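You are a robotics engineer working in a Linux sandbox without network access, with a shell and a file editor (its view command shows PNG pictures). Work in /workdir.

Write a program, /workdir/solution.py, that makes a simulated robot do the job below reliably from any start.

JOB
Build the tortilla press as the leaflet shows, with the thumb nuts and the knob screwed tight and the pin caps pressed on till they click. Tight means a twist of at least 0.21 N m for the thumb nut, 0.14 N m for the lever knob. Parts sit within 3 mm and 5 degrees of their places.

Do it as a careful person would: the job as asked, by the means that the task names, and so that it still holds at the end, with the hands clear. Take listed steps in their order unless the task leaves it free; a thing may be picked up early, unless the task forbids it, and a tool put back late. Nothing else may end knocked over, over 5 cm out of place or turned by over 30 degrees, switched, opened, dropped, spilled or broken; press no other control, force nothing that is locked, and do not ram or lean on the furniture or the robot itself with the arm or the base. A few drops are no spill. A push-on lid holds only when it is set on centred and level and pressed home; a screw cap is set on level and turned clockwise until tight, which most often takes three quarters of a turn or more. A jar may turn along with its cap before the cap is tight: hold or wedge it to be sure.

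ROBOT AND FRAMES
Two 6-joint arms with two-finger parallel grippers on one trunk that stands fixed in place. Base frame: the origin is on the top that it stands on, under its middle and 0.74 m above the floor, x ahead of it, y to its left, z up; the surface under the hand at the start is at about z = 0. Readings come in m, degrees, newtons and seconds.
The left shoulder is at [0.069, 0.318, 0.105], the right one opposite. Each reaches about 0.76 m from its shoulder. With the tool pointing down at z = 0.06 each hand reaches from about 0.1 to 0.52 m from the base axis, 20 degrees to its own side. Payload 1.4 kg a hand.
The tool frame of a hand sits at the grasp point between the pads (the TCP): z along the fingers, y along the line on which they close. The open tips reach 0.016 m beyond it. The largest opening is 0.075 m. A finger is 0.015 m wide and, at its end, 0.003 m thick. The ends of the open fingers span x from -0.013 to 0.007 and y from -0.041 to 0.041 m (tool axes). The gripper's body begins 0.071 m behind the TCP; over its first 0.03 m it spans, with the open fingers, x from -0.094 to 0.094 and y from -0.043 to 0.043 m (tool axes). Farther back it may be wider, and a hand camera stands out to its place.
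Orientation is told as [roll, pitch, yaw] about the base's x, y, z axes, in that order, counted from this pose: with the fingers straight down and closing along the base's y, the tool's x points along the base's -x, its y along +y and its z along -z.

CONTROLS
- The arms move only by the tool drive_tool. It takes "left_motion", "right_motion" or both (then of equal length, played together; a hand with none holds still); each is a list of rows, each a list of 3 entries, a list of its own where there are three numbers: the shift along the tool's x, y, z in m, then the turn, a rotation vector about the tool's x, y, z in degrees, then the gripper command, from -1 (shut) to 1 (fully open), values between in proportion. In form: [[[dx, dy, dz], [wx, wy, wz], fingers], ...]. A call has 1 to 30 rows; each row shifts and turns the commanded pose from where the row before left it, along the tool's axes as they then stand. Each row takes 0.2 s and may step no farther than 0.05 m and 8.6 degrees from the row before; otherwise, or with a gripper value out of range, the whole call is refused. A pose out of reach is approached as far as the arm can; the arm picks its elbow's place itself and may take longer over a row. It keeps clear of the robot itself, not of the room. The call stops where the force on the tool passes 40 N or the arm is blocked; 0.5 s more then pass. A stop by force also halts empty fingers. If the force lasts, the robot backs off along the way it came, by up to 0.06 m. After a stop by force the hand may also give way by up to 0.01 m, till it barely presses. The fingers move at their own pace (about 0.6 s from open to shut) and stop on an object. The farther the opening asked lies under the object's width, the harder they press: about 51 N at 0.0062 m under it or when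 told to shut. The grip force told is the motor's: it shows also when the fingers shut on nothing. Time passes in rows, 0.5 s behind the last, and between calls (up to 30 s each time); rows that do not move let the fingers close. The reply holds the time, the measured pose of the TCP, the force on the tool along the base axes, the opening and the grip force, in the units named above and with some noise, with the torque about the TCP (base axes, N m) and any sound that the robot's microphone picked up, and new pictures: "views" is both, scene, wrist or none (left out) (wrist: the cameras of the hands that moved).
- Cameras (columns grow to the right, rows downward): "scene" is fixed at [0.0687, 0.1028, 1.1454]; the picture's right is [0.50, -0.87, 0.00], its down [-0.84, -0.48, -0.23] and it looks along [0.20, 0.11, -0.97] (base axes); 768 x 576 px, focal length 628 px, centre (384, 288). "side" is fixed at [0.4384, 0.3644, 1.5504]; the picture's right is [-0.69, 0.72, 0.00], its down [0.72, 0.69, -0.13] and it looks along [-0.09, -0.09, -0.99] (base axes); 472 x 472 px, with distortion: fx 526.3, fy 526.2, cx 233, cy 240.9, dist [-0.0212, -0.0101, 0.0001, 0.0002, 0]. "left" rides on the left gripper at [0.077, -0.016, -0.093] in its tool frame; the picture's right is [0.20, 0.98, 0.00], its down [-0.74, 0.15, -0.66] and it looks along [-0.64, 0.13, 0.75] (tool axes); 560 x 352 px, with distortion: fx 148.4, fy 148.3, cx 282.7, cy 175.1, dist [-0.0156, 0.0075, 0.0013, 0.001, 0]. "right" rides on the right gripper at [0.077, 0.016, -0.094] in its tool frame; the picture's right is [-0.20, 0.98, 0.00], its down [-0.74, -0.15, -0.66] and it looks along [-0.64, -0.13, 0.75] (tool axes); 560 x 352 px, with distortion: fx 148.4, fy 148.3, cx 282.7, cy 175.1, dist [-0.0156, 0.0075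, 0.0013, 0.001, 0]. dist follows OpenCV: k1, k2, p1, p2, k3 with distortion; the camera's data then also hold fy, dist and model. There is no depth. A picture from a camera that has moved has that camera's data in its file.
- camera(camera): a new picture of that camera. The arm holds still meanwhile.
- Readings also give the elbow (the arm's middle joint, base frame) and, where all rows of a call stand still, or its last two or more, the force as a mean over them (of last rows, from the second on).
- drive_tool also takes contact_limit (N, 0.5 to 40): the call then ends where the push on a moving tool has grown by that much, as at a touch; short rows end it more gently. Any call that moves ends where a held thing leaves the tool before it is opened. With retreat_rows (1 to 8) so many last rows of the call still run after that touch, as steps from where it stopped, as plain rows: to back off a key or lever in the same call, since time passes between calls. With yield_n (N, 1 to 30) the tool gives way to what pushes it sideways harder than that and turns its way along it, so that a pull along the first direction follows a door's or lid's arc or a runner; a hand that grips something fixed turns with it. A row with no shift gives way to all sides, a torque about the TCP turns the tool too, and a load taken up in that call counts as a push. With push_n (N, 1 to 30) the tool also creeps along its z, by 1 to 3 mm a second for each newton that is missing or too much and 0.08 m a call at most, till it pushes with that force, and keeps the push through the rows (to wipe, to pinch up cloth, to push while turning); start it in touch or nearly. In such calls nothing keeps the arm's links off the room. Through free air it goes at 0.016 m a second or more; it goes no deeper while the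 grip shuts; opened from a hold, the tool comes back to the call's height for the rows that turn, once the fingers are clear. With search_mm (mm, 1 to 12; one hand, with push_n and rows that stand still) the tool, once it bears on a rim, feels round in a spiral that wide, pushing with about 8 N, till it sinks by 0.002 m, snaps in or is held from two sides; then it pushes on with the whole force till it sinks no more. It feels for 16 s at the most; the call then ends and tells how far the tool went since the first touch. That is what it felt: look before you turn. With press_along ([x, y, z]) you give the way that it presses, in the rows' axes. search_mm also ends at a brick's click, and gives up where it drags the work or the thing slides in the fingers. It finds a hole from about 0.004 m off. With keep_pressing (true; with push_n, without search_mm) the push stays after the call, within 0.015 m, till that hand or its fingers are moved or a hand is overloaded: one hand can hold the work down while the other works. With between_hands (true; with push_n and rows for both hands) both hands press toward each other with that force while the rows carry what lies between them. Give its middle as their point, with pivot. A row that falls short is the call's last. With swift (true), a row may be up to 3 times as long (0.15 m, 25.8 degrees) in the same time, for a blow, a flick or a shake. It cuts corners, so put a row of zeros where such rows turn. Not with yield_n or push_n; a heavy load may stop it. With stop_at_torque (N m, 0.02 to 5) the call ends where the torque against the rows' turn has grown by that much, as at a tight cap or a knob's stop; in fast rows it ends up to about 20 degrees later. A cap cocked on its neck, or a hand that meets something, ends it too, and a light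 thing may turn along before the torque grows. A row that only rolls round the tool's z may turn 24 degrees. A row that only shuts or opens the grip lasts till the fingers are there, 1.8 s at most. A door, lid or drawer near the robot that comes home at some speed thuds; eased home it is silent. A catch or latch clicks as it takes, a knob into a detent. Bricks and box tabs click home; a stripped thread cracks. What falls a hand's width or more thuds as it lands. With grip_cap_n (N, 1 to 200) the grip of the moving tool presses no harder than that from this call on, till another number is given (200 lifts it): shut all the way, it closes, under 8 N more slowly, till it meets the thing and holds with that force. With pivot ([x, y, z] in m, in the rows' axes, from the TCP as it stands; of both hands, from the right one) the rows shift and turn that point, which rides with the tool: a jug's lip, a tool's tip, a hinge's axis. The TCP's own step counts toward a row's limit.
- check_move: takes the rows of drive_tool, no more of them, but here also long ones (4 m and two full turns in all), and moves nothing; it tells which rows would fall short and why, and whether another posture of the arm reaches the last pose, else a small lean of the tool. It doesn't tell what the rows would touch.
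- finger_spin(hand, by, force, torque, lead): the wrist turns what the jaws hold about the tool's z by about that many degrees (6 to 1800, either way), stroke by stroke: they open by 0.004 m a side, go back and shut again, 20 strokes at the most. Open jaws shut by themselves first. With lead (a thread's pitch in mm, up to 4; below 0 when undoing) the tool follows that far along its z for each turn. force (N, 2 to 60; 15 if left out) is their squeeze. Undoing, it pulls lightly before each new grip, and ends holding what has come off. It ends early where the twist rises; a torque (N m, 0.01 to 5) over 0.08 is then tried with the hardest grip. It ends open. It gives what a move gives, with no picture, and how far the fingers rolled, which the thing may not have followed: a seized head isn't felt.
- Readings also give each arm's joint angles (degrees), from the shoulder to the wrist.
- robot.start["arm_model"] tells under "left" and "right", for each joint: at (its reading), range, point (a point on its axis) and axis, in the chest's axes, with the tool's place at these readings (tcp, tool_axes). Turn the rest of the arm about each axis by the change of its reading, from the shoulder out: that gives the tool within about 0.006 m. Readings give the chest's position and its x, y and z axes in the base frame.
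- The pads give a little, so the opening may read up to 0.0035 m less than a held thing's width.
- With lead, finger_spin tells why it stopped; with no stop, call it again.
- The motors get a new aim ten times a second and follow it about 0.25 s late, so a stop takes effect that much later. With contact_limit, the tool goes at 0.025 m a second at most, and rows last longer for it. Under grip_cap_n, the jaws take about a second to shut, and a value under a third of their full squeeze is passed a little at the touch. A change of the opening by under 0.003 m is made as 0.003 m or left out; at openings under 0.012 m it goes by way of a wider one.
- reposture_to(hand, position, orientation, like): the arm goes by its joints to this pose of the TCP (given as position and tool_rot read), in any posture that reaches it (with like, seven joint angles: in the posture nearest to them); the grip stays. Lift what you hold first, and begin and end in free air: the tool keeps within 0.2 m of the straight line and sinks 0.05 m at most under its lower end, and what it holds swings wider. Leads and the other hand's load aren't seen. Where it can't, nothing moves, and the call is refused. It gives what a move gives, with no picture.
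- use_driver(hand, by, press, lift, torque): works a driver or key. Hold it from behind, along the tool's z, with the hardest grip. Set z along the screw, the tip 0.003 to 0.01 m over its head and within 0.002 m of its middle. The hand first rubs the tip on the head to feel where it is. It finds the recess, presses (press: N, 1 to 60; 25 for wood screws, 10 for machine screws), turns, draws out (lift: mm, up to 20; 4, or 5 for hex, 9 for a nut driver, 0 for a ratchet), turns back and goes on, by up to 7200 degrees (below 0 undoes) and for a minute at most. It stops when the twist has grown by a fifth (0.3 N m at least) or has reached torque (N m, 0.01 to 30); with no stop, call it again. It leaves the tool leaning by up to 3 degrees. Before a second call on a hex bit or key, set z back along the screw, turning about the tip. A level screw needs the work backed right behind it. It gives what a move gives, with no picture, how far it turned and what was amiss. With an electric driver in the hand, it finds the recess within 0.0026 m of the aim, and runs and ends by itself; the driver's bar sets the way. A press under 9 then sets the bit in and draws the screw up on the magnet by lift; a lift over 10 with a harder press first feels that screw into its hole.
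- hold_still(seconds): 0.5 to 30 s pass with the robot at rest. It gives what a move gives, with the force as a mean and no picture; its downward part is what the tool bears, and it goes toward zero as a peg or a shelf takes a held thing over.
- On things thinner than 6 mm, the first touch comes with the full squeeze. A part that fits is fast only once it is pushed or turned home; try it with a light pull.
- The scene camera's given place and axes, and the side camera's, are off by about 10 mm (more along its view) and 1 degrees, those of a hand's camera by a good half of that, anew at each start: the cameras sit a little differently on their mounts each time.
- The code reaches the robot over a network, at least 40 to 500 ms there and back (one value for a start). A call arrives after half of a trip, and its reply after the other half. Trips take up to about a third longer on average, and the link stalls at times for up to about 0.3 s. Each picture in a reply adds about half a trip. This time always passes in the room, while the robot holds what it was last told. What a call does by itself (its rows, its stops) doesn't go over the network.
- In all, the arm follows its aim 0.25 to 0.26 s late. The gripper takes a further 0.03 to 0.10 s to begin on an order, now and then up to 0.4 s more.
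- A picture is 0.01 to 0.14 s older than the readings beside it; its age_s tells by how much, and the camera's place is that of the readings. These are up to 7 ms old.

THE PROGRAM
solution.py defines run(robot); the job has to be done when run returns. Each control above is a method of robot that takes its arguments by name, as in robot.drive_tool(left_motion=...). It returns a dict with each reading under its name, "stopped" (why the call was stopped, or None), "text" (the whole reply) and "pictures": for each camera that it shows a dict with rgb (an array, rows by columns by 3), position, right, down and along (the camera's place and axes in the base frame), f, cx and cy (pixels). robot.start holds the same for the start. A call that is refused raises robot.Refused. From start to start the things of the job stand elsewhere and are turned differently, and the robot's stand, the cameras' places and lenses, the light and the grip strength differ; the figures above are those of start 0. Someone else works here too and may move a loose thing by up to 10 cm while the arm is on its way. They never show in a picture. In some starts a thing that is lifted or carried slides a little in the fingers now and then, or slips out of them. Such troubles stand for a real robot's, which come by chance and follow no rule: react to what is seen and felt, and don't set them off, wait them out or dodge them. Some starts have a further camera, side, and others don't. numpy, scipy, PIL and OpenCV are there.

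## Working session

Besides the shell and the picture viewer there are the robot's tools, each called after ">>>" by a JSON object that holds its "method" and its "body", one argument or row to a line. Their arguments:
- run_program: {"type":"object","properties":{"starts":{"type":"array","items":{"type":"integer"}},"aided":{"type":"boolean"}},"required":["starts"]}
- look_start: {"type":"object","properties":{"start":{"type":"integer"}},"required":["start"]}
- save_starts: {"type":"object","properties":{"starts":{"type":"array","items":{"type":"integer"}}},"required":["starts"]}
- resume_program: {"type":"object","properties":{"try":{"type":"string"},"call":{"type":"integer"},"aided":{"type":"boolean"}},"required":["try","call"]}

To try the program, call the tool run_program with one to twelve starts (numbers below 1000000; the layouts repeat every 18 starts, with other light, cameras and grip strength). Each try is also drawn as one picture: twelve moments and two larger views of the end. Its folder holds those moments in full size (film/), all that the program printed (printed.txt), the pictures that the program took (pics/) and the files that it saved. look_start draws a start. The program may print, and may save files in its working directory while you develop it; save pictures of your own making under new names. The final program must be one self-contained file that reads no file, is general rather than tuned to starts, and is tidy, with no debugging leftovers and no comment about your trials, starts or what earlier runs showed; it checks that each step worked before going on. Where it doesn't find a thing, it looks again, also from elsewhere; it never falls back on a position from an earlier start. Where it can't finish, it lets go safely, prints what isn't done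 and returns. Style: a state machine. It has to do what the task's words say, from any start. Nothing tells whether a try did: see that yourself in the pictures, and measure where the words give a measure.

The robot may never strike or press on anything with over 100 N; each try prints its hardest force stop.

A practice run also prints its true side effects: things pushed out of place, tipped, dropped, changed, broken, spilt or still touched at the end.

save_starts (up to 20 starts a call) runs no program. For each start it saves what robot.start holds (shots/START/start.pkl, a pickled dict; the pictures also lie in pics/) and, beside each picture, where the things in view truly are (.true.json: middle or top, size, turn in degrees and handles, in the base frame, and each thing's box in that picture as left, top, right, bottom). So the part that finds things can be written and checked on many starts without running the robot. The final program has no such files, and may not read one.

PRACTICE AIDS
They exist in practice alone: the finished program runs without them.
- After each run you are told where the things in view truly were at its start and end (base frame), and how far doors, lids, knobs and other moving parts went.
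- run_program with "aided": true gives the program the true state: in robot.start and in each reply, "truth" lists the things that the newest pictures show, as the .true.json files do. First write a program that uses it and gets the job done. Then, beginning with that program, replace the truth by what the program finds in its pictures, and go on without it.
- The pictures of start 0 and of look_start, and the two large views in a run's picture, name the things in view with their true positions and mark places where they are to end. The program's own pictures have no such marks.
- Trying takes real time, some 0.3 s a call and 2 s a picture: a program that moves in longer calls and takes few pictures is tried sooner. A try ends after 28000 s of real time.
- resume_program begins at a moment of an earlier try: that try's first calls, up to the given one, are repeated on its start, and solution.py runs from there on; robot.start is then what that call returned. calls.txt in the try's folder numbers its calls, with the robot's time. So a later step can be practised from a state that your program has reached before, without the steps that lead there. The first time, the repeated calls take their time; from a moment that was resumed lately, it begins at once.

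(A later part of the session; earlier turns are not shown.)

View /workdir/runs/036_start42/film.png

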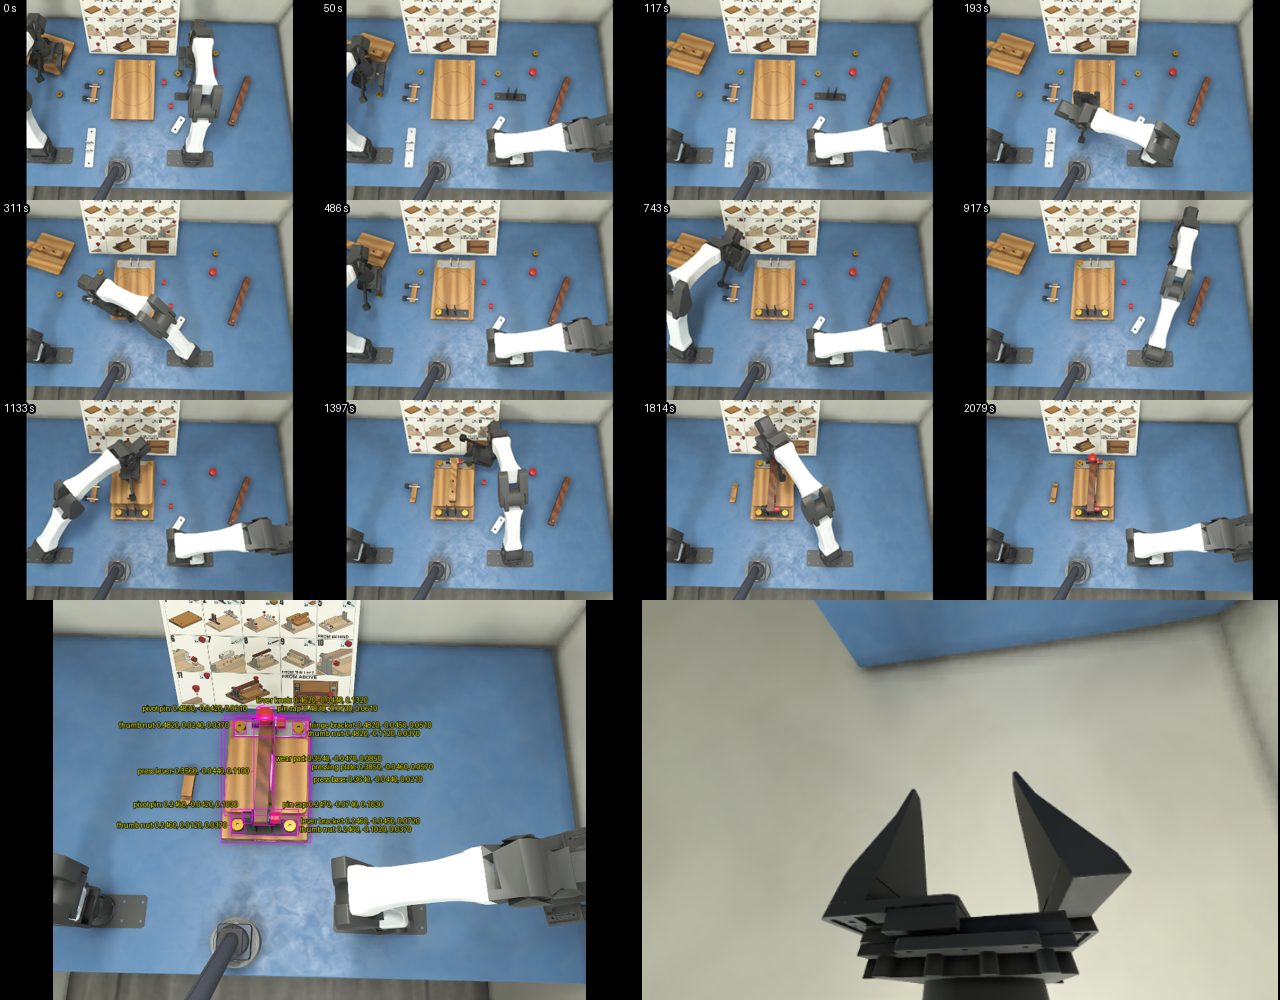

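```bash
cd /workdir; cat src/s06_space.py src/s07_grips.py src/s10_plan.py
```

```text
# ---------------------------------------------------------------------------------------------
# Keeping clear of things
# ---------------------------------------------------------------------------------------------

SIGHT = 0.04
ROOMY = 0.015
JOINT_PACE = np.array([1.6, 1.6, 1.3, 1, 1, 1])
WALL_WAYS = np.array([X, Y, -Y])
LINK_BALL_COUNT = sum(map(len, LINK_BALLS.values()))


def shape_distance(shape, points):
    """How far points, given in a shape's frame, lie outside its boxes."""
    nearest = np.full(len(points), np.inf)
    for middle, half, rounding in shape.boxes:
        x, y, z = (np.abs(points - middle) - half + (rounding, rounding, 0)).T
        flat = np.hypot(np.maximum(x, 0), np.maximum(y, 0)) + np.minimum(np.maximum(x, y), 0) - rounding
        outside = np.hypot(np.maximum(flat, 0), np.maximum(z, 0))
        nearest = np.minimum(nearest, outside + np.minimum(np.maximum(flat, z), 0))
    return nearest


def shape_clearance(shape, T, centres, radii):
    """The gap between a shape at T and each of a stack of ball sets, up to SIGHT."""
    gaps = np.full(len(centres), SIGHT)
    local = apply(inv(T), centres)
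    beyond = np.abs(local - shape.middle) - (shape.high - shape.low) / 2
    sets, balls = np.nonzero(np.maximum(np.maximum(beyond[..., 0], beyond[..., 1]), beyond[..., 2])
                             < radii + SIGHT)
    np.minimum.at(gaps, sets, shape_distance(shape, local[sets, balls]) - radii[balls])
    return gaps


class Space:
    """What one arm has to keep clear of.

    solids: (shape, pose) pairs. load: the (shape, pose in the hand) of what is carried.
    walls: how far they stand along WALL_WAYS. other: the other arm's balls.
    """

    def __init__(self, arm, opening, solids, walls, other=None, load=None):
        self.arm, self.opening, self.walls, self.other, self.load = arm, opening, walls, other, load
        self.solids = solids + [(STAND, np.eye(4))]
        self.skeleton = np.vstack([apply(T, shape.skeleton) for shape, T in self.solids])

    def clearance(self, qs):
        parts = np.array_split(qs, 1 + len(qs) // 250)
        return np.concatenate([self.some_clearance(part) for part in parts if len(part)] + [[]])

    def some_clearance(self, qs):
        centres, radii = self.arm.balls(qs, self.opening)
        gaps = np.full(len(qs), SIGHT)
        if self.load:
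            shape, seat = self.load
            held = self.arm.frames(qs)[-1] @ seat
            centres = np.concatenate([centres, apply(held, shape.skeleton)], 1)
            radii = np.r_[radii, np.zeros(len(shape.skeleton))]
            offsets = self.skeleton - apply(held, shape.middle)[:, None]
            sets, points = np.nonzero((offsets ** 2).sum(-1) < (shape.radius + SIGHT) ** 2)
            local = np.einsum("ni,nij->nj", offsets[sets, points], held[sets, :3, :3]) + shape.middle
            np.minimum.at(gaps, sets, shape_distance(shape, local))
        gaps = np.minimum(gaps, (centres[..., 2] - radii).min(1))
        gaps = np.minimum(gaps, (self.walls - centres @ WALL_WAYS.T - radii[:, None]).min((1, 2)))
        low, high = centres.min((0, 1)) - 0.1, centres.max((0, 1)) + 0.1
        for shape, T in self.solids:
            middle = apply(T, shape.middle)
            if norm(middle - np.clip(middle, low, high)) < shape.radius:
                first = 2 if shape is STAND else 0
                gaps = np.minimum(gaps, shape_clearance(shape, T, centres[:, first:], radii[first:]))
        far_balls = slice(LINK_BALL_COUNT, None)
        for i in range(4):
            own = norm(centres[:, far_balls] - centres[:, i:i + 1]) - radii[far_balls] - radii[i]
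            gaps = np.minimum(gaps, own.min(1))
        if self.other:
            gaps = np.minimum(gaps, ball_clearance(centres, radii, *self.other))
        return gaps

    def zone_gap(self, qs):
        """How far the hand, where it is read to be, keeps from the zone round the arm's foot."""
        balls = self.arm.hand_balls(self.opening)[len(PALM_BALLS):]
        return shape_clearance(FOOT_ZONE, np.eye(4), apply(chain(qs)[-1], balls[:, :3]), balls[:, 3])

    def rate(self, poses, ways, length):
        """A cost for standing at each of poses and leaving it along its way; inf if impossible."""
        distances = (0, 0.004, length / 2, length)
        stops = raised(poses.reshape(-1, 1, 4, 4), distances, np.reshape(ways, (-1, 1, 3)))
        qs = self.arm.solve(stops)
        slack = self.arm.slack(qs).min(1)
        slack[np.nan_to_num(np.abs(np.diff(qs, axis=1)).max((1, 2))) > 30] = -99
        costs = np.full(len(stops), np.inf)
        good = np.flatnonzero(slack > 1.5)
        gaps = self.clearance(qs[good].reshape(-1, 6)).reshape(len(good), len(distances))
        cramped = 3 * (1 - np.minimum(gaps[:, 1:].min(1) / 0.008, 1)) ** 2
        strained = 2 * (1 - np.minimum(slack[good] / 10, 1)) ** 2 + 0.3 * (qs[good, 0, 5] / 90) ** 2
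        barred = 5 * ramp(np.minimum(self.zone_gap(qs[good, 0]), self.zone_gap(qs[good, -1])), 0.02, -0.015)
        costs[good] = np.where(gaps.min(1) > 0.3 * MM, cramped + strained + barred, np.inf)
        for mishap in self.arm.mishaps:
            errors = inv(mishap) @ stops[:, 0]
            costs += 3 * ramp(norm(errors[:, :3, 3]), 0.09, 0.04) * ramp(np.trace(errors, axis1=1, axis2=2), 3.7, 4)
        return costs.reshape(poses.shape[:-2])

    def nudged(self, q, way):
        """Joint angles near q with the hand shifted by about way."""
        for _ in range(3):
            J = body_jacobian(q) * np.r_[1, 1, 1, 0.05, 0.05, 0.05][:, None]
            J[:, (q > self.arm.high - 3) | (q < self.arm.low + 3)] = 0
            wanted = np.r_[way @ chain(q)[-1][:3, :3] / 3, 0, 0, 0]
            q = q + np.linalg.solve(J.T @ J + 2e-7 * np.eye(6), J.T @ wanted)
            q = np.clip(q, self.arm.low + 2, self.arm.high - 2)
        return q

    def route(self, start, goal):
        """A list of joint angles from start to goal through free air, or None."""
        ends = np.array([start, goal])
        end_gaps, end_zone_gaps = self.clearance(ends) - 0.5 * MM, self.zone_gap(ends) - 1 * MM
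        end_points = self.arm.frames(ends)[-1][:, :3, 3]
        if end_gaps[1] < -1.5 * MM:
            return None

        def passable(qs, margin):
            away = norm(self.arm.frames(qs)[-1][:, None, :3, 3] - end_points)
            return ((self.clearance(qs) >= np.minimum((end_gaps + 0.12 * away).min(1), margin))
                    & (self.zone_gap(qs) >= np.minimum((end_zone_gaps + 0.2 * away).min(1), margin + 0.01)))

        line = start + np.outer((0, 0.15, 0.35, 0.5, 0.65, 0.85, 1), goal - start)
        nodes = [self.nudged(q, Z * height) for q in line for height in (0.025, 0.055, 0.09, 0.14, 0.2)]
        nodes += [self.nudged(q, np.r_[aside, height]) for q in ends[np.minimum(end_gaps, end_zone_gaps) < ROOMY]
                  for aside in disc(0.045, corners=8) for height in (0, 0.04)]
        random = np.random.default_rng(0)
        for margin, extra in ((ROOMY, 0), (ROOMY / 2, 60), (ROOMY / 3, 200), (ROOMY / 6, 200)):
            scattered = np.array(nodes)[random.integers(len(nodes), size=extra)]
            scattered = scattered + random.normal(0, 1, (extra, 6)) * (12, 12, 12, 18, 18, 25)
            vias = np.vstack([nodes, scattered[self.arm.slack(scattered) > 2]])
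            path = self.search(np.vstack([ends, vias[passable(vias, margin)]]),
                               lambda qs: passable(qs, margin).all())
            if path is not None:
                return path
        return None

    def search(self, nodes, passable):
        """The shortest passable way from the first node to the second; edges are tried lazily."""
        heights = self.arm.frames(nodes)[-1][:, 2, 3]
        lengths = norm((nodes[:, None] - nodes) * JOINT_PACE)
        costs = lengths ** 1.1 * (1 + (8 if self.load else 1) * np.maximum.outer(heights, heights)) + 15
        tried = np.zeros(costs.shape, bool)
        for _ in range(150):
            before = dijkstra(costs, indices=0, return_predecessors=True)[1]
            if before[1] < 0:
                return None
            order = [1]
            while order[0] != 0:
                order.insert(0, before[order[0]])
            for a, b in zip(order, order[1:]):
                if not tried[a, b]:
                    tried[a, b] = tried[b, a] = True
                    if not passable(np.linspace(nodes[a], nodes[b], int(lengths[a, b] / 2) + 3)):
                        costs[a, b] = costs[b, a] = 0
                        break
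            else:
                return nodes[order]
        return None


def ball_clearance(centres, radii, others, other_radii):
    """The gap between each of a stack of ball sets and one further set, up to SIGHT."""
    gaps = np.full(len(centres), SIGHT)
    low = (others - other_radii[:, None]).min(0) - SIGHT
    high = (others + other_radii[:, None]).max(0) + SIGHT
    sets, balls = np.nonzero(norm(centres - np.clip(centres, low, high)) < radii)
    if len(sets):
        between_balls = cdist(centres[sets, balls], others) - other_radii
        np.minimum.at(gaps, sets, between_balls.min(1) - radii[balls])
    return gaps


# ---------------------------------------------------------------------------------------------
# How each kind of part is gripped, lies and goes into its place
# ---------------------------------------------------------------------------------------------

Grip = namedtuple("Grip", "pose cost")
CLEARANCE = 0.006


class Handling(namedtuple("Handling", "widths grips turns seat_turns way travel marks")):
    """A part goes in against its way, from travel off, which is CLEARANCE before it could touch.

    turns leave its shape as it is, seat_turns its fit. widths are those that its grips close on,
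    marks the points that have to meet (both in mm).
    """

    @property
    def width(self):
        return max(self.widths) * MM

    @property
    def keys(self):
        return np.array(self.marks) * MM

    @property
    def weights(self):
        return 1 - 0.7 * np.abs(self.way)


def pinch(point, leans, depth, yaw=0, cost=0.0, best_lean=0):
    """Grips that close along y turned by yaw, with point (mm) that far beyond the TCP."""
    return [Grip(shift(*np.array(point) * MM) @ turn(2, yaw) @ turn(1, lean) @ DOWN @ shift(z=-depth * MM),
                 cost + ((lean - best_lean) / 45) ** 2) for lean in leans]


def both_ways(point, leans, depth, yaw=0, **options):
    return pinch(point, leans, depth, yaw, **options) + pinch(point, leans, depth, yaw + 180, **options)


def low_pinch(point, depth, **options):
    """Grips on a flat part: those that lean far stand higher, to keep the fingers off the table."""
    return pinch(point, FINE_LEANS, depth, **options) + pinch(np.add(point, (0, 0, 2)), (-54, -45, 45), depth, **options)


LEANS = range(-60, 46, 15)
FINE_LEANS = range(-36, 37, 9)
ONCE, TWICE, ALL_ROUND = turn(2, [0]), turn(2, [0, 180]), turn(2, np.arange(0, 360, 15))
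EIGHT_FLATS, ANY_ROLL = turn(1, np.arange(0, 360, 45)), turn(1, np.arange(0, 360, 15))
HANDLING = {
    "fork": Handling((37.4, 27.6), pinch((0, 0, 75), LEANS, 2) + pinch((0, 0, 56), (-90, -75, -60), 2)
                     + both_ways((0, 16.8, 78), LEANS, 2, yaw=90, cost=3),
                     TWICE, TWICE, Z, 0.021, [(0, FORK_STUD_Y, 0), (0, -FORK_STUD_Y, 0)]),
    "hinge": Handling((37.4, 27.6), pinch((0, 0, 33), LEANS, 2) + both_ways((0, 16.8, 36), LEANS, 2, yaw=90, cost=3),
                      TWICE, TWICE, Z, 0.021, [(0, HINGE_STUD_Y, 0), (0, -HINGE_STUD_Y, 0)]),
    "plate": Handling([28], [grip for x, cost in ((7.5, 0), (-4, 1), (-15, 2.5))
                              for grip in both_ways((x, 0, 34), range(-60, 43, 6), 3, cost=cost)],
                      ONCE, ONCE, Z, 0.037, [(PLATE_HOLE_X, 0, 20), (PEGS_X, 0, 0)]),
    "lever": Handling([28], [grip for x in (0, -30, 30, -60, 60, -85)
                              for grip in both_ways((x, 0, 12), LEANS, 8, cost=(x / 50) ** 2)],
                      ONCE, ONCE, Z, 0.03, [(LEVER_HOLE_X, 0, 0), (LEVER_STUD_X, 0, 0)]),
    "pad": Handling([28], [grip for x in (0, -26, 26) for grip in low_pinch((x, 0, 11), 10, cost=abs(x) / 20)],
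                    TWICE, TWICE, Z, 0.018, [(25, 0, 0), (-25, 0, 0)]),
    "nut": Handling([27], low_pinch((0, 0, 11), 10.5), ALL_ROUND, ALL_ROUND, Z, 0.017, [(0, 0, 0)]),
    "knob": Handling([35], pinch((0, 0, 23), LEANS, 6), ALL_ROUND, ALL_ROUND, Z, 0.017, [(0, 0, 0)]),
    "pin": Handling([21.4], both_ways((0, 10.5, 0), FINE_LEANS, 10.5, yaw=90),
                    EIGHT_FLATS, ANY_ROLL, Y, 0.059, [(0, -SHANK, 0)]),
    "cap": Handling([21.9], both_ways((0, -2, 0), FINE_LEANS, 10.5, yaw=90),
                    EIGHT_FLATS, ANY_ROLL, -Y, 0.0215, [(0, CAP_HALF, 0)]),
}

SCREWED, SWIVELLING, WATCHED = ("nut", "knob"), ("plate", "lever"), ("plate", "lever", "pin")
HOLDS = {"pin": both_ways((0, 10.5, 0), range(-90, 91, 15), 10.5, yaw=90),
         "cap": both_ways((0, -2, 0), range(-90, 91, 15), 10.5, yaw=90)}

MASSES = {"plate": 0.53, "fork": 0.32, "hinge": 0.27, "lever": 0.12, "nut": 0.055, "pin": 0.05,
          "pad": 0.04, "knob": 0.03, "cap": 0.01}
# How far a part may sit from its place, as deviations in mm and degrees.
PLAY = {"fork": ((0.5, 0.5, 0.1), (0.1, 0.1, 0.4)), "hinge": ((0.5, 0.5, 0.1), (0.1, 0.1, 0.4)),
        "plate": ((1, 1.5, 0.1), (0.1, 0.1, 1)), "lever": ((1, 1.5, 0.3), (0.3, 0.3, 1)),
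        "pad": ((0.6, 0.6, 0.1), (0.1, 0.1, 1)), "nut": (0.3, 0.2), "knob": (0.3, 0.2),
        "pin": ((0.5, 1.5, 0.5), (1, 30, 1)), "cap": ((0.5, 1.5, 0.5), (1, 30, 1))}
CENTRES_OF_MASS = {"plate": (0.0075, 0, 0.015), "fork": (0, 0, 0.026), "hinge": (0, 0, 0.01)}


def at(x=0, y=0, z=0):
    return shift(x * MM, y * MM, z * MM)


def spiral(step, axis=2, yaw=0.0):
    """Poses spread evenly (step in mm) across an axis, ever farther out and turned a little to and fro."""
    angles = np.arange(1, 11) * 137.5
    arms = np.outer(step * MM * np.sqrt(np.arange(1, 11)), X)
    return raised(turn(2, yaw * np.sin(angles * 2 * DEG)), 1, (turn(axis, angles)[:, :3, :3] @ arms[..., None])[..., 0])


# Where to try next, from its supposed place, when a part has come down on a rim.
SIDEWAYS = np.array([at(y=side * y) for y in (1.2, 2.4, 3.6, 4.8) for side in (1, -1)])
TAPS = {"plate": SIDEWAYS, "lever": SIDEWAYS, "fork": spiral(1.1, yaw=0.9), "hinge": spiral(1.1, yaw=0.8),
        "pad": spiral(1.1, yaw=1.5), "nut": spiral(0.9), "knob": spiral(0.9),
        "pin": spiral(1.6, 1), "cap": spiral(1.6, 1)}


# The leaflet's steps: each part with its place on a part that is already there.
Step = namedtuple("Step", "name kind anchor seat")
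LEAFLET = [
    Step("lever bracket", "fork", "base", at(FORK_X, 0, BOARD_TOP)),
    Step("hinge bracket", "hinge", "base", at(HINGE_X, 0, BOARD_TOP)),
    *(Step(f"thumb nut {n}", "nut", "base", at(x, y, BOARD_TOP + FOOT)) for n, (x, y) in enumerate(STUDS, 1)),
    Step("plate", "plate", "base", at(0, 0, BOARD_TOP)),
    Step("hinge pin", "pin", "hinge bracket", at(0, EAR_OUTSIDE, HINGE_HOLE_Z)),
    Step("hinge cap", "cap", "hinge bracket", at(0, -EAR_OUTSIDE - CAP_HALF, HINGE_HOLE_Z)),
    Step("wear pad", "pad", "plate", at(PEGS_X, 0, RIB_TOP)),
    Step("lever", "lever", "base", at(FORK_X - LEVER_HOLE_X, 0, BOARD_TOP + RIB_TOP + PAD_TOP)),
    Step("lever pin", "pin", "lever bracket", at(0, EAR_OUTSIDE, FORK_HOLE_Z)),
    Step("lever cap", "cap", "lever bracket", at(0, -EAR_OUTSIDE - CAP_HALF, FORK_HOLE_Z)),
    Step("knob", "knob", "lever", at(LEVER_STUD_X, 0, LEVER_TOP)),
]


def grip_poses(kind):
    return np.array([grip.pose for grip in HANDLING[kind].grips])


def grip_costs(kind):
    return np.array([grip.cost for grip in HANDLING[kind].grips])


# ---------------------------------------------------------------------------------------------
# Choosing hands, grips and places
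# ---------------------------------------------------------------------------------------------

HOVER = 0.035
WIDE, NARROW = 0.014, 0.007
STROKE_STEP = 12
SNAP_FORCE = 18.0
FURTHER_RELAY = 12.0

# grip: the hand in the thing's frame. way: along which it leaves. place: where the thing goes.
Move = namedtuple("Move", "cost arm thing grip way place is_relay")
Strokes = namedtuple("Strokes", "cost arm axis grip sweep")
Options = namedtuple("Options", "poses ways costs")


def cheapest(poses, ways, costs):
    """Keeps the cheapest option in each row."""
    rows, best = np.arange(len(costs)), costs.argmin(1)
    return Options(poses[rows, best], np.broadcast_to(ways, costs.shape + (3,))[rows, best], costs[rows, best])


def yielding(arm, qs, way):
    """A cost for how far the aims must lie beyond the hand to press along way."""
    aims = qs + joint_torques(qs, [(6, PINCH, way * SNAP_FORCE)]) * (1 / NM_PER_DEGREE + arm.joints.sag)
    lead = norm((chain(aims)[-1] - chain(qs)[-1])[:, :3, 3])
    return 2 * (lead / 0.1) ** 2 + 5 * ramp(arm.slack(aims), 2, -4)


class Planner(Finder):
    def room(self, arm, opening, without, alone=False):
        """An empty hand's space with the other arm parked, or left out."""
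        space, other = self.space(arm, opening, without, carrying=False), self.other(arm)
        space.other = None if alone else other.balls(self.parking(other), FULL_OPENING)
        return space

    def rate_picks(self, arm, thing, T, ask=False):
        """For each grip, the best way to take a thing lying at T: from above, or along the fingers."""
        how = HANDLING[thing.kind]
        space = self.room(arm, how.width + WIDE, [thing])
        poses = T @ how.turns @ grip_poses(thing.kind)[:, None]
        ways = np.concatenate([np.broadcast_to(Z, poses.shape[:2] + (3,)), -poses[..., :3, 2]], 1)
        poses = np.concatenate([poses, poses], 1)
        costs = np.where(ways[..., 2] > 0.6, space.rate(poses, ways, HOVER) + 2 * (1 - ways[..., 2]), np.inf)
        if ask:
            costs[self.barred(space, poses, ways, costs + grip_costs(thing.kind)[:, None])] = np.inf
        return cheapest(poses, ways, costs)

    def barred(self, space, poses, ways, costs):
        """Which picks to drop: those near the arm's foot, but for a few that the robot says it allows."""
        arm, near, allowed = space.arm, np.isfinite(costs), 0
        qs = arm.solve(raised(poses[near][:, None], (HOVER, HOVER / 2, 0), ways[near][:, None]))
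        near[near.copy()] = np.minimum(space.zone_gap(qs[:, 0]), space.zone_gap(qs[:, -1])) < 0.022
        worth = near & (costs < costs[~near].min(initial=np.inf))
        for i in np.argsort(np.where(worth, costs, np.inf), None)[:min(worth.sum(), 30)]:
            i = np.unravel_index(i, costs.shape)
            self.park(arm)
            if abs(arm.opening - space.opening) > 1 * MM:
                self.set_fingers(arm, space.opening)
            outward = unit((poses[i][:3, 3] - arm.mount[:3, 3]) * (1, 1, 0))
            hover, grip = arm.solve(raised(raised(poses[i], (HOVER, 0), ways[i]), -0.003, outward))
            if self.permits(arm, [OVERLOOK + SWIVEL * hover[0], space.nudged(hover, outward * 0.08), hover, grip]):
                near[i], allowed = False, allowed + 1
                if allowed == 4:
                    break
        return near

    def rate_puts(self, arm, thing, T, pin=None):
        """For each grip, the best way to bring a thing to T; a cap needs the other hand on its pin."""
        how = HANDLING[thing.kind]
        poses, way = T @ how.seat_turns @ grip_poses(thing.kind)[:, None], T[:3, :3] @ how.way
        costs = self.room(arm, how.width + NARROW, [thing], pin).rate(poses, way, how.travel)
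        if pin:
            good = np.isfinite(costs)
            costs[good] += self.rate_pairs(arm, poses[good], pin)[1].min(0, initial=np.inf)
        return cheapest(poses, way, costs)

    def rate_holds(self, arm, thing):
        """The ways to take hold of a pin's head or a cap where it sits."""
        space = self.room(arm, HANDLING[thing.kind].width + WIDE, [thing], alone=True)
        poses = thing.pose @ ANY_ROLL @ np.array([grip.pose for grip in HOLDS[thing.kind]])[:, None]
        costs = space.rate(poses, -poses[..., :3, 2], HOVER)
        return poses[np.isfinite(costs)], costs[np.isfinite(costs)]

    def rate_pairs(self, arm, poses, pin):
        """The other hand's holds on a pin, and the cost of each with each of this hand's poses at the cap."""
        other, way = self.other(arm), pin.pose[:3, 1]
        if not len(poses) or arm.side * way[1] > 0:
            return [], np.zeros((0, len(poses)))
        holds, costs = self.rate_holds(other, pin)
        if not len(holds):
            return [], np.zeros((0, len(poses)))
        qs, other_qs = arm.solve(poses), other.solve(holds)
        balls, (others, radii) = arm.balls(qs, 0.03), other.balls(other_qs, 0.03)
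        gaps = np.array([ball_clearance(*balls, centres, radii) for centres in others])
        costs = (costs + yielding(other, other_qs, -way))[:, None] + yielding(arm, qs, way)
        return holds, np.where(gaps > 0.004, costs + 3 * ramp(gaps, 0.025, 0) ** 2, np.inf)

    def plan_move(self, things, T, pin=None):
        """The best move of one of things to T, or else to a place from which it can go on to T."""
        puts = {arm: self.rate_puts(arm, things[0], T, pin) for arm in self.arms}
        picks = {(thing, arm): self.rate_picks(arm, thing, thing.pose, ask=True) for thing in things for arm in self.arms}
        move = min((self.join(arm, thing, picks[thing, arm], puts[arm]) for thing, arm in picks),
                   key=lambda move: move.cost)
        if move.cost > 4 + min(options.costs.min() for options in puts.values()):
            for thing in things:
                relay = self.plan_relay(thing, {arm: picks[thing, arm] for arm in self.arms}, puts)
                move = relay if relay and relay.cost + 2 < move.cost else move
        if move.cost > 100:
            raise Trouble(f"no grip takes the {things[0].kind} to its place")
        return move

    def join(self, arm, thing, picks, puts):
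        costs = picks.costs + puts.costs + grip_costs(thing.kind)
        i = costs.argmin()
        grip = inv(thing.pose) @ picks.poses[i]
        return Move(costs[i], arm, thing, grip, picks.ways[i], puts.poses[i] @ inv(grip), False)

    def plan_regrip(self, thing):
        """The best grip on a part where it sits."""
        picks = {arm: self.rate_picks(arm, thing, thing.pose) for arm in self.arms}
        move = min((self.join(arm, thing, picks[arm], picks[arm]) for arm in self.arms), key=lambda move: move.cost)
        if move.cost > 100:
            raise Trouble(f"no hand can take the {thing.kind} again")
        return move

    def vacant_spots(self, thing):
        """Poses at which a thing could lie on the table, and how far from everything else."""
        cells = grid(np.arange(80) * 0.01, np.arange(-100, 100) * 0.01, [0.005])
        gaps = np.minimum((self.walls - cells @ WALL_WAYS.T).min(1), cells[:, 0])
        for shape, T in [(t.shape, t.pose) for t in self.things if t is not thing] + [(STAND, np.eye(4))]:
            for height in (0, 0.03):
                gaps = np.minimum(gaps, shape_distance(shape, apply(inv(T), cells + Z * height)))
        random = np.random.default_rng(len(self.belief.frames) + int(self.reply["t"]))
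        spots = stands(random.uniform((0.05, -0.7, 0), (0.62, 0.7, 360), (12000, 3))) @ GUISES[thing.kind].lying
        body = grid(*(np.linspace(a, b, 2 + int((b - a) / 0.02)) for a, b in zip(thing.shape.low[:2], thing.shape.high)), [0])
        i, j = np.moveaxis(np.rint(apply(spots, body)[..., :2] / 0.01).astype(int), -1, 0)
        room = gaps.reshape(80, 200)[np.clip(i, 0, 79), np.clip(j + 100, 0, 199)].min(1)
        return spots[room > 0.015], room[room > 0.015]

    def plan_relay(self, thing, picks, puts):
        """A move to a free place on the table, where some hand can take the thing anew."""
        spots, room = self.vacant_spots(thing)
        puts = {arm: options._replace(costs=np.minimum(options.costs, options.costs.min() + FURTHER_RELAY))
                for arm, options in puts.items()}
        turns = HANDLING[thing.kind].turns
        poses = turns[turns[:, 2, 2] > 0.99][::1 + len(turns) // 12] @ grip_poses(thing.kind)[:, None]
        spots, room = (values[:300000 // poses[..., 0, 0].size] for values in (spots, room))
        first, second = [], []
        for arm in self.arms:
            into, tools = inv(arm.foot.pose), spots[:, None, None] @ poses
            slack = np.minimum(*(arm.slack(unchain(into @ shift(z=z) @ tools) - arm.joints.offsets) for z in (0, HOVER)))
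            costs = 2 * ramp(slack.max(2), 12, 0) ** 2 + 1e3 * (slack.max(2) < 3) + grip_costs(thing.kind)
            first.append((costs + picks[arm].costs).min(1))
            second.append((costs + puts[arm].costs).min(1))
        extras = 2 * ramp(room, 0.045, 0.01) ** 2 + 2 * norm(spots[:, :3, 3] - thing.centre)
        hopes = np.min(first, 0) + np.min(second, 0) + extras
        best = None
        for i in np.argsort(hopes)[:25]:
            if hopes[i] > (best.cost - 0.7 if best else 100):
                break
            there = {arm: self.rate_picks(arm, thing, spots[i]) for arm in self.arms}
            move = min((self.join(arm, thing, picks[arm], there[arm]) for arm in self.arms), key=lambda m: m.cost)
            cost = move.cost + extras[i] + min(self.join(arm, thing, there[arm], puts[arm]).cost for arm in self.arms)
            if cost < (best.cost if best else 100):
                best = move._replace(cost=cost, is_relay=True)
        return best

    def plan_set_down(self, arm):
        """The move that puts what a hand holds on a free place near by."""
        thing, how = arm.held, HANDLING[arm.held.kind]
        spots, room = self.vacant_spots(thing)
        costs = 2 * ramp(room, 0.045, 0.01) ** 2 + 5 * norm(spots[:, :3, 3] - thing.centre)
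        poses = spots[:, None] @ how.turns[::1 + len(how.turns) // 12] @ inv(thing.local)
        costs = np.where((arm.slack(arm.solve(poses)) > 8) & (poses[..., 2, 2] < -0.4), costs[:, None], np.inf)
        likeliest = costs.argsort(None)[:300]
        poses, costs = poses.reshape(-1, 4, 4)[likeliest], costs.ravel()[likeliest]
        costs += self.room(arm, how.width + WIDE, [thing]).rate(poses, Z, HOVER)
        if not np.isfinite(costs).any():
            raise Trouble(f"there is no place for the {thing.kind}")
        return Move(costs.min(), arm, thing, inv(thing.local), Z, poses[costs.argmin()] @ thing.local, True)

    def plan_strokes(self, thing, T):
        """The hand and grip that can turn a part at its seat T farthest in one stroke."""
        plans = []
        for arm in self.arms:
            axes, grips = T @ turn(2, -np.arange(0, 360, STROKE_STEP)), grip_poses(thing.kind)
            space = self.room(arm, HANDLING[thing.kind].width + WIDE, [thing])
            free = space.rate(axes @ grips[:, None], Z, 0.02) < 2.6
            runs = np.stack([np.roll(free, -k, 1) for k in range(len(axes))], -1).cumprod(-1).sum(-1)
            for grip, run, cost in zip(grips, runs, grip_costs(thing.kind)):
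                sweep = min(run.max() - 1, 15) * STROKE_STEP
                if sweep > 0:
                    start = (run.argmax() + (run.max() - 1 - sweep // STROKE_STEP) // 2) % len(axes)
                    plans.append(Strokes(200 / sweep + cost, arm, axes[start], grip, sweep))
        if not plans:
            raise Trouble(f"no hand can turn the {thing.kind}")
        return min(plans, key=lambda plan: plan.cost)
```

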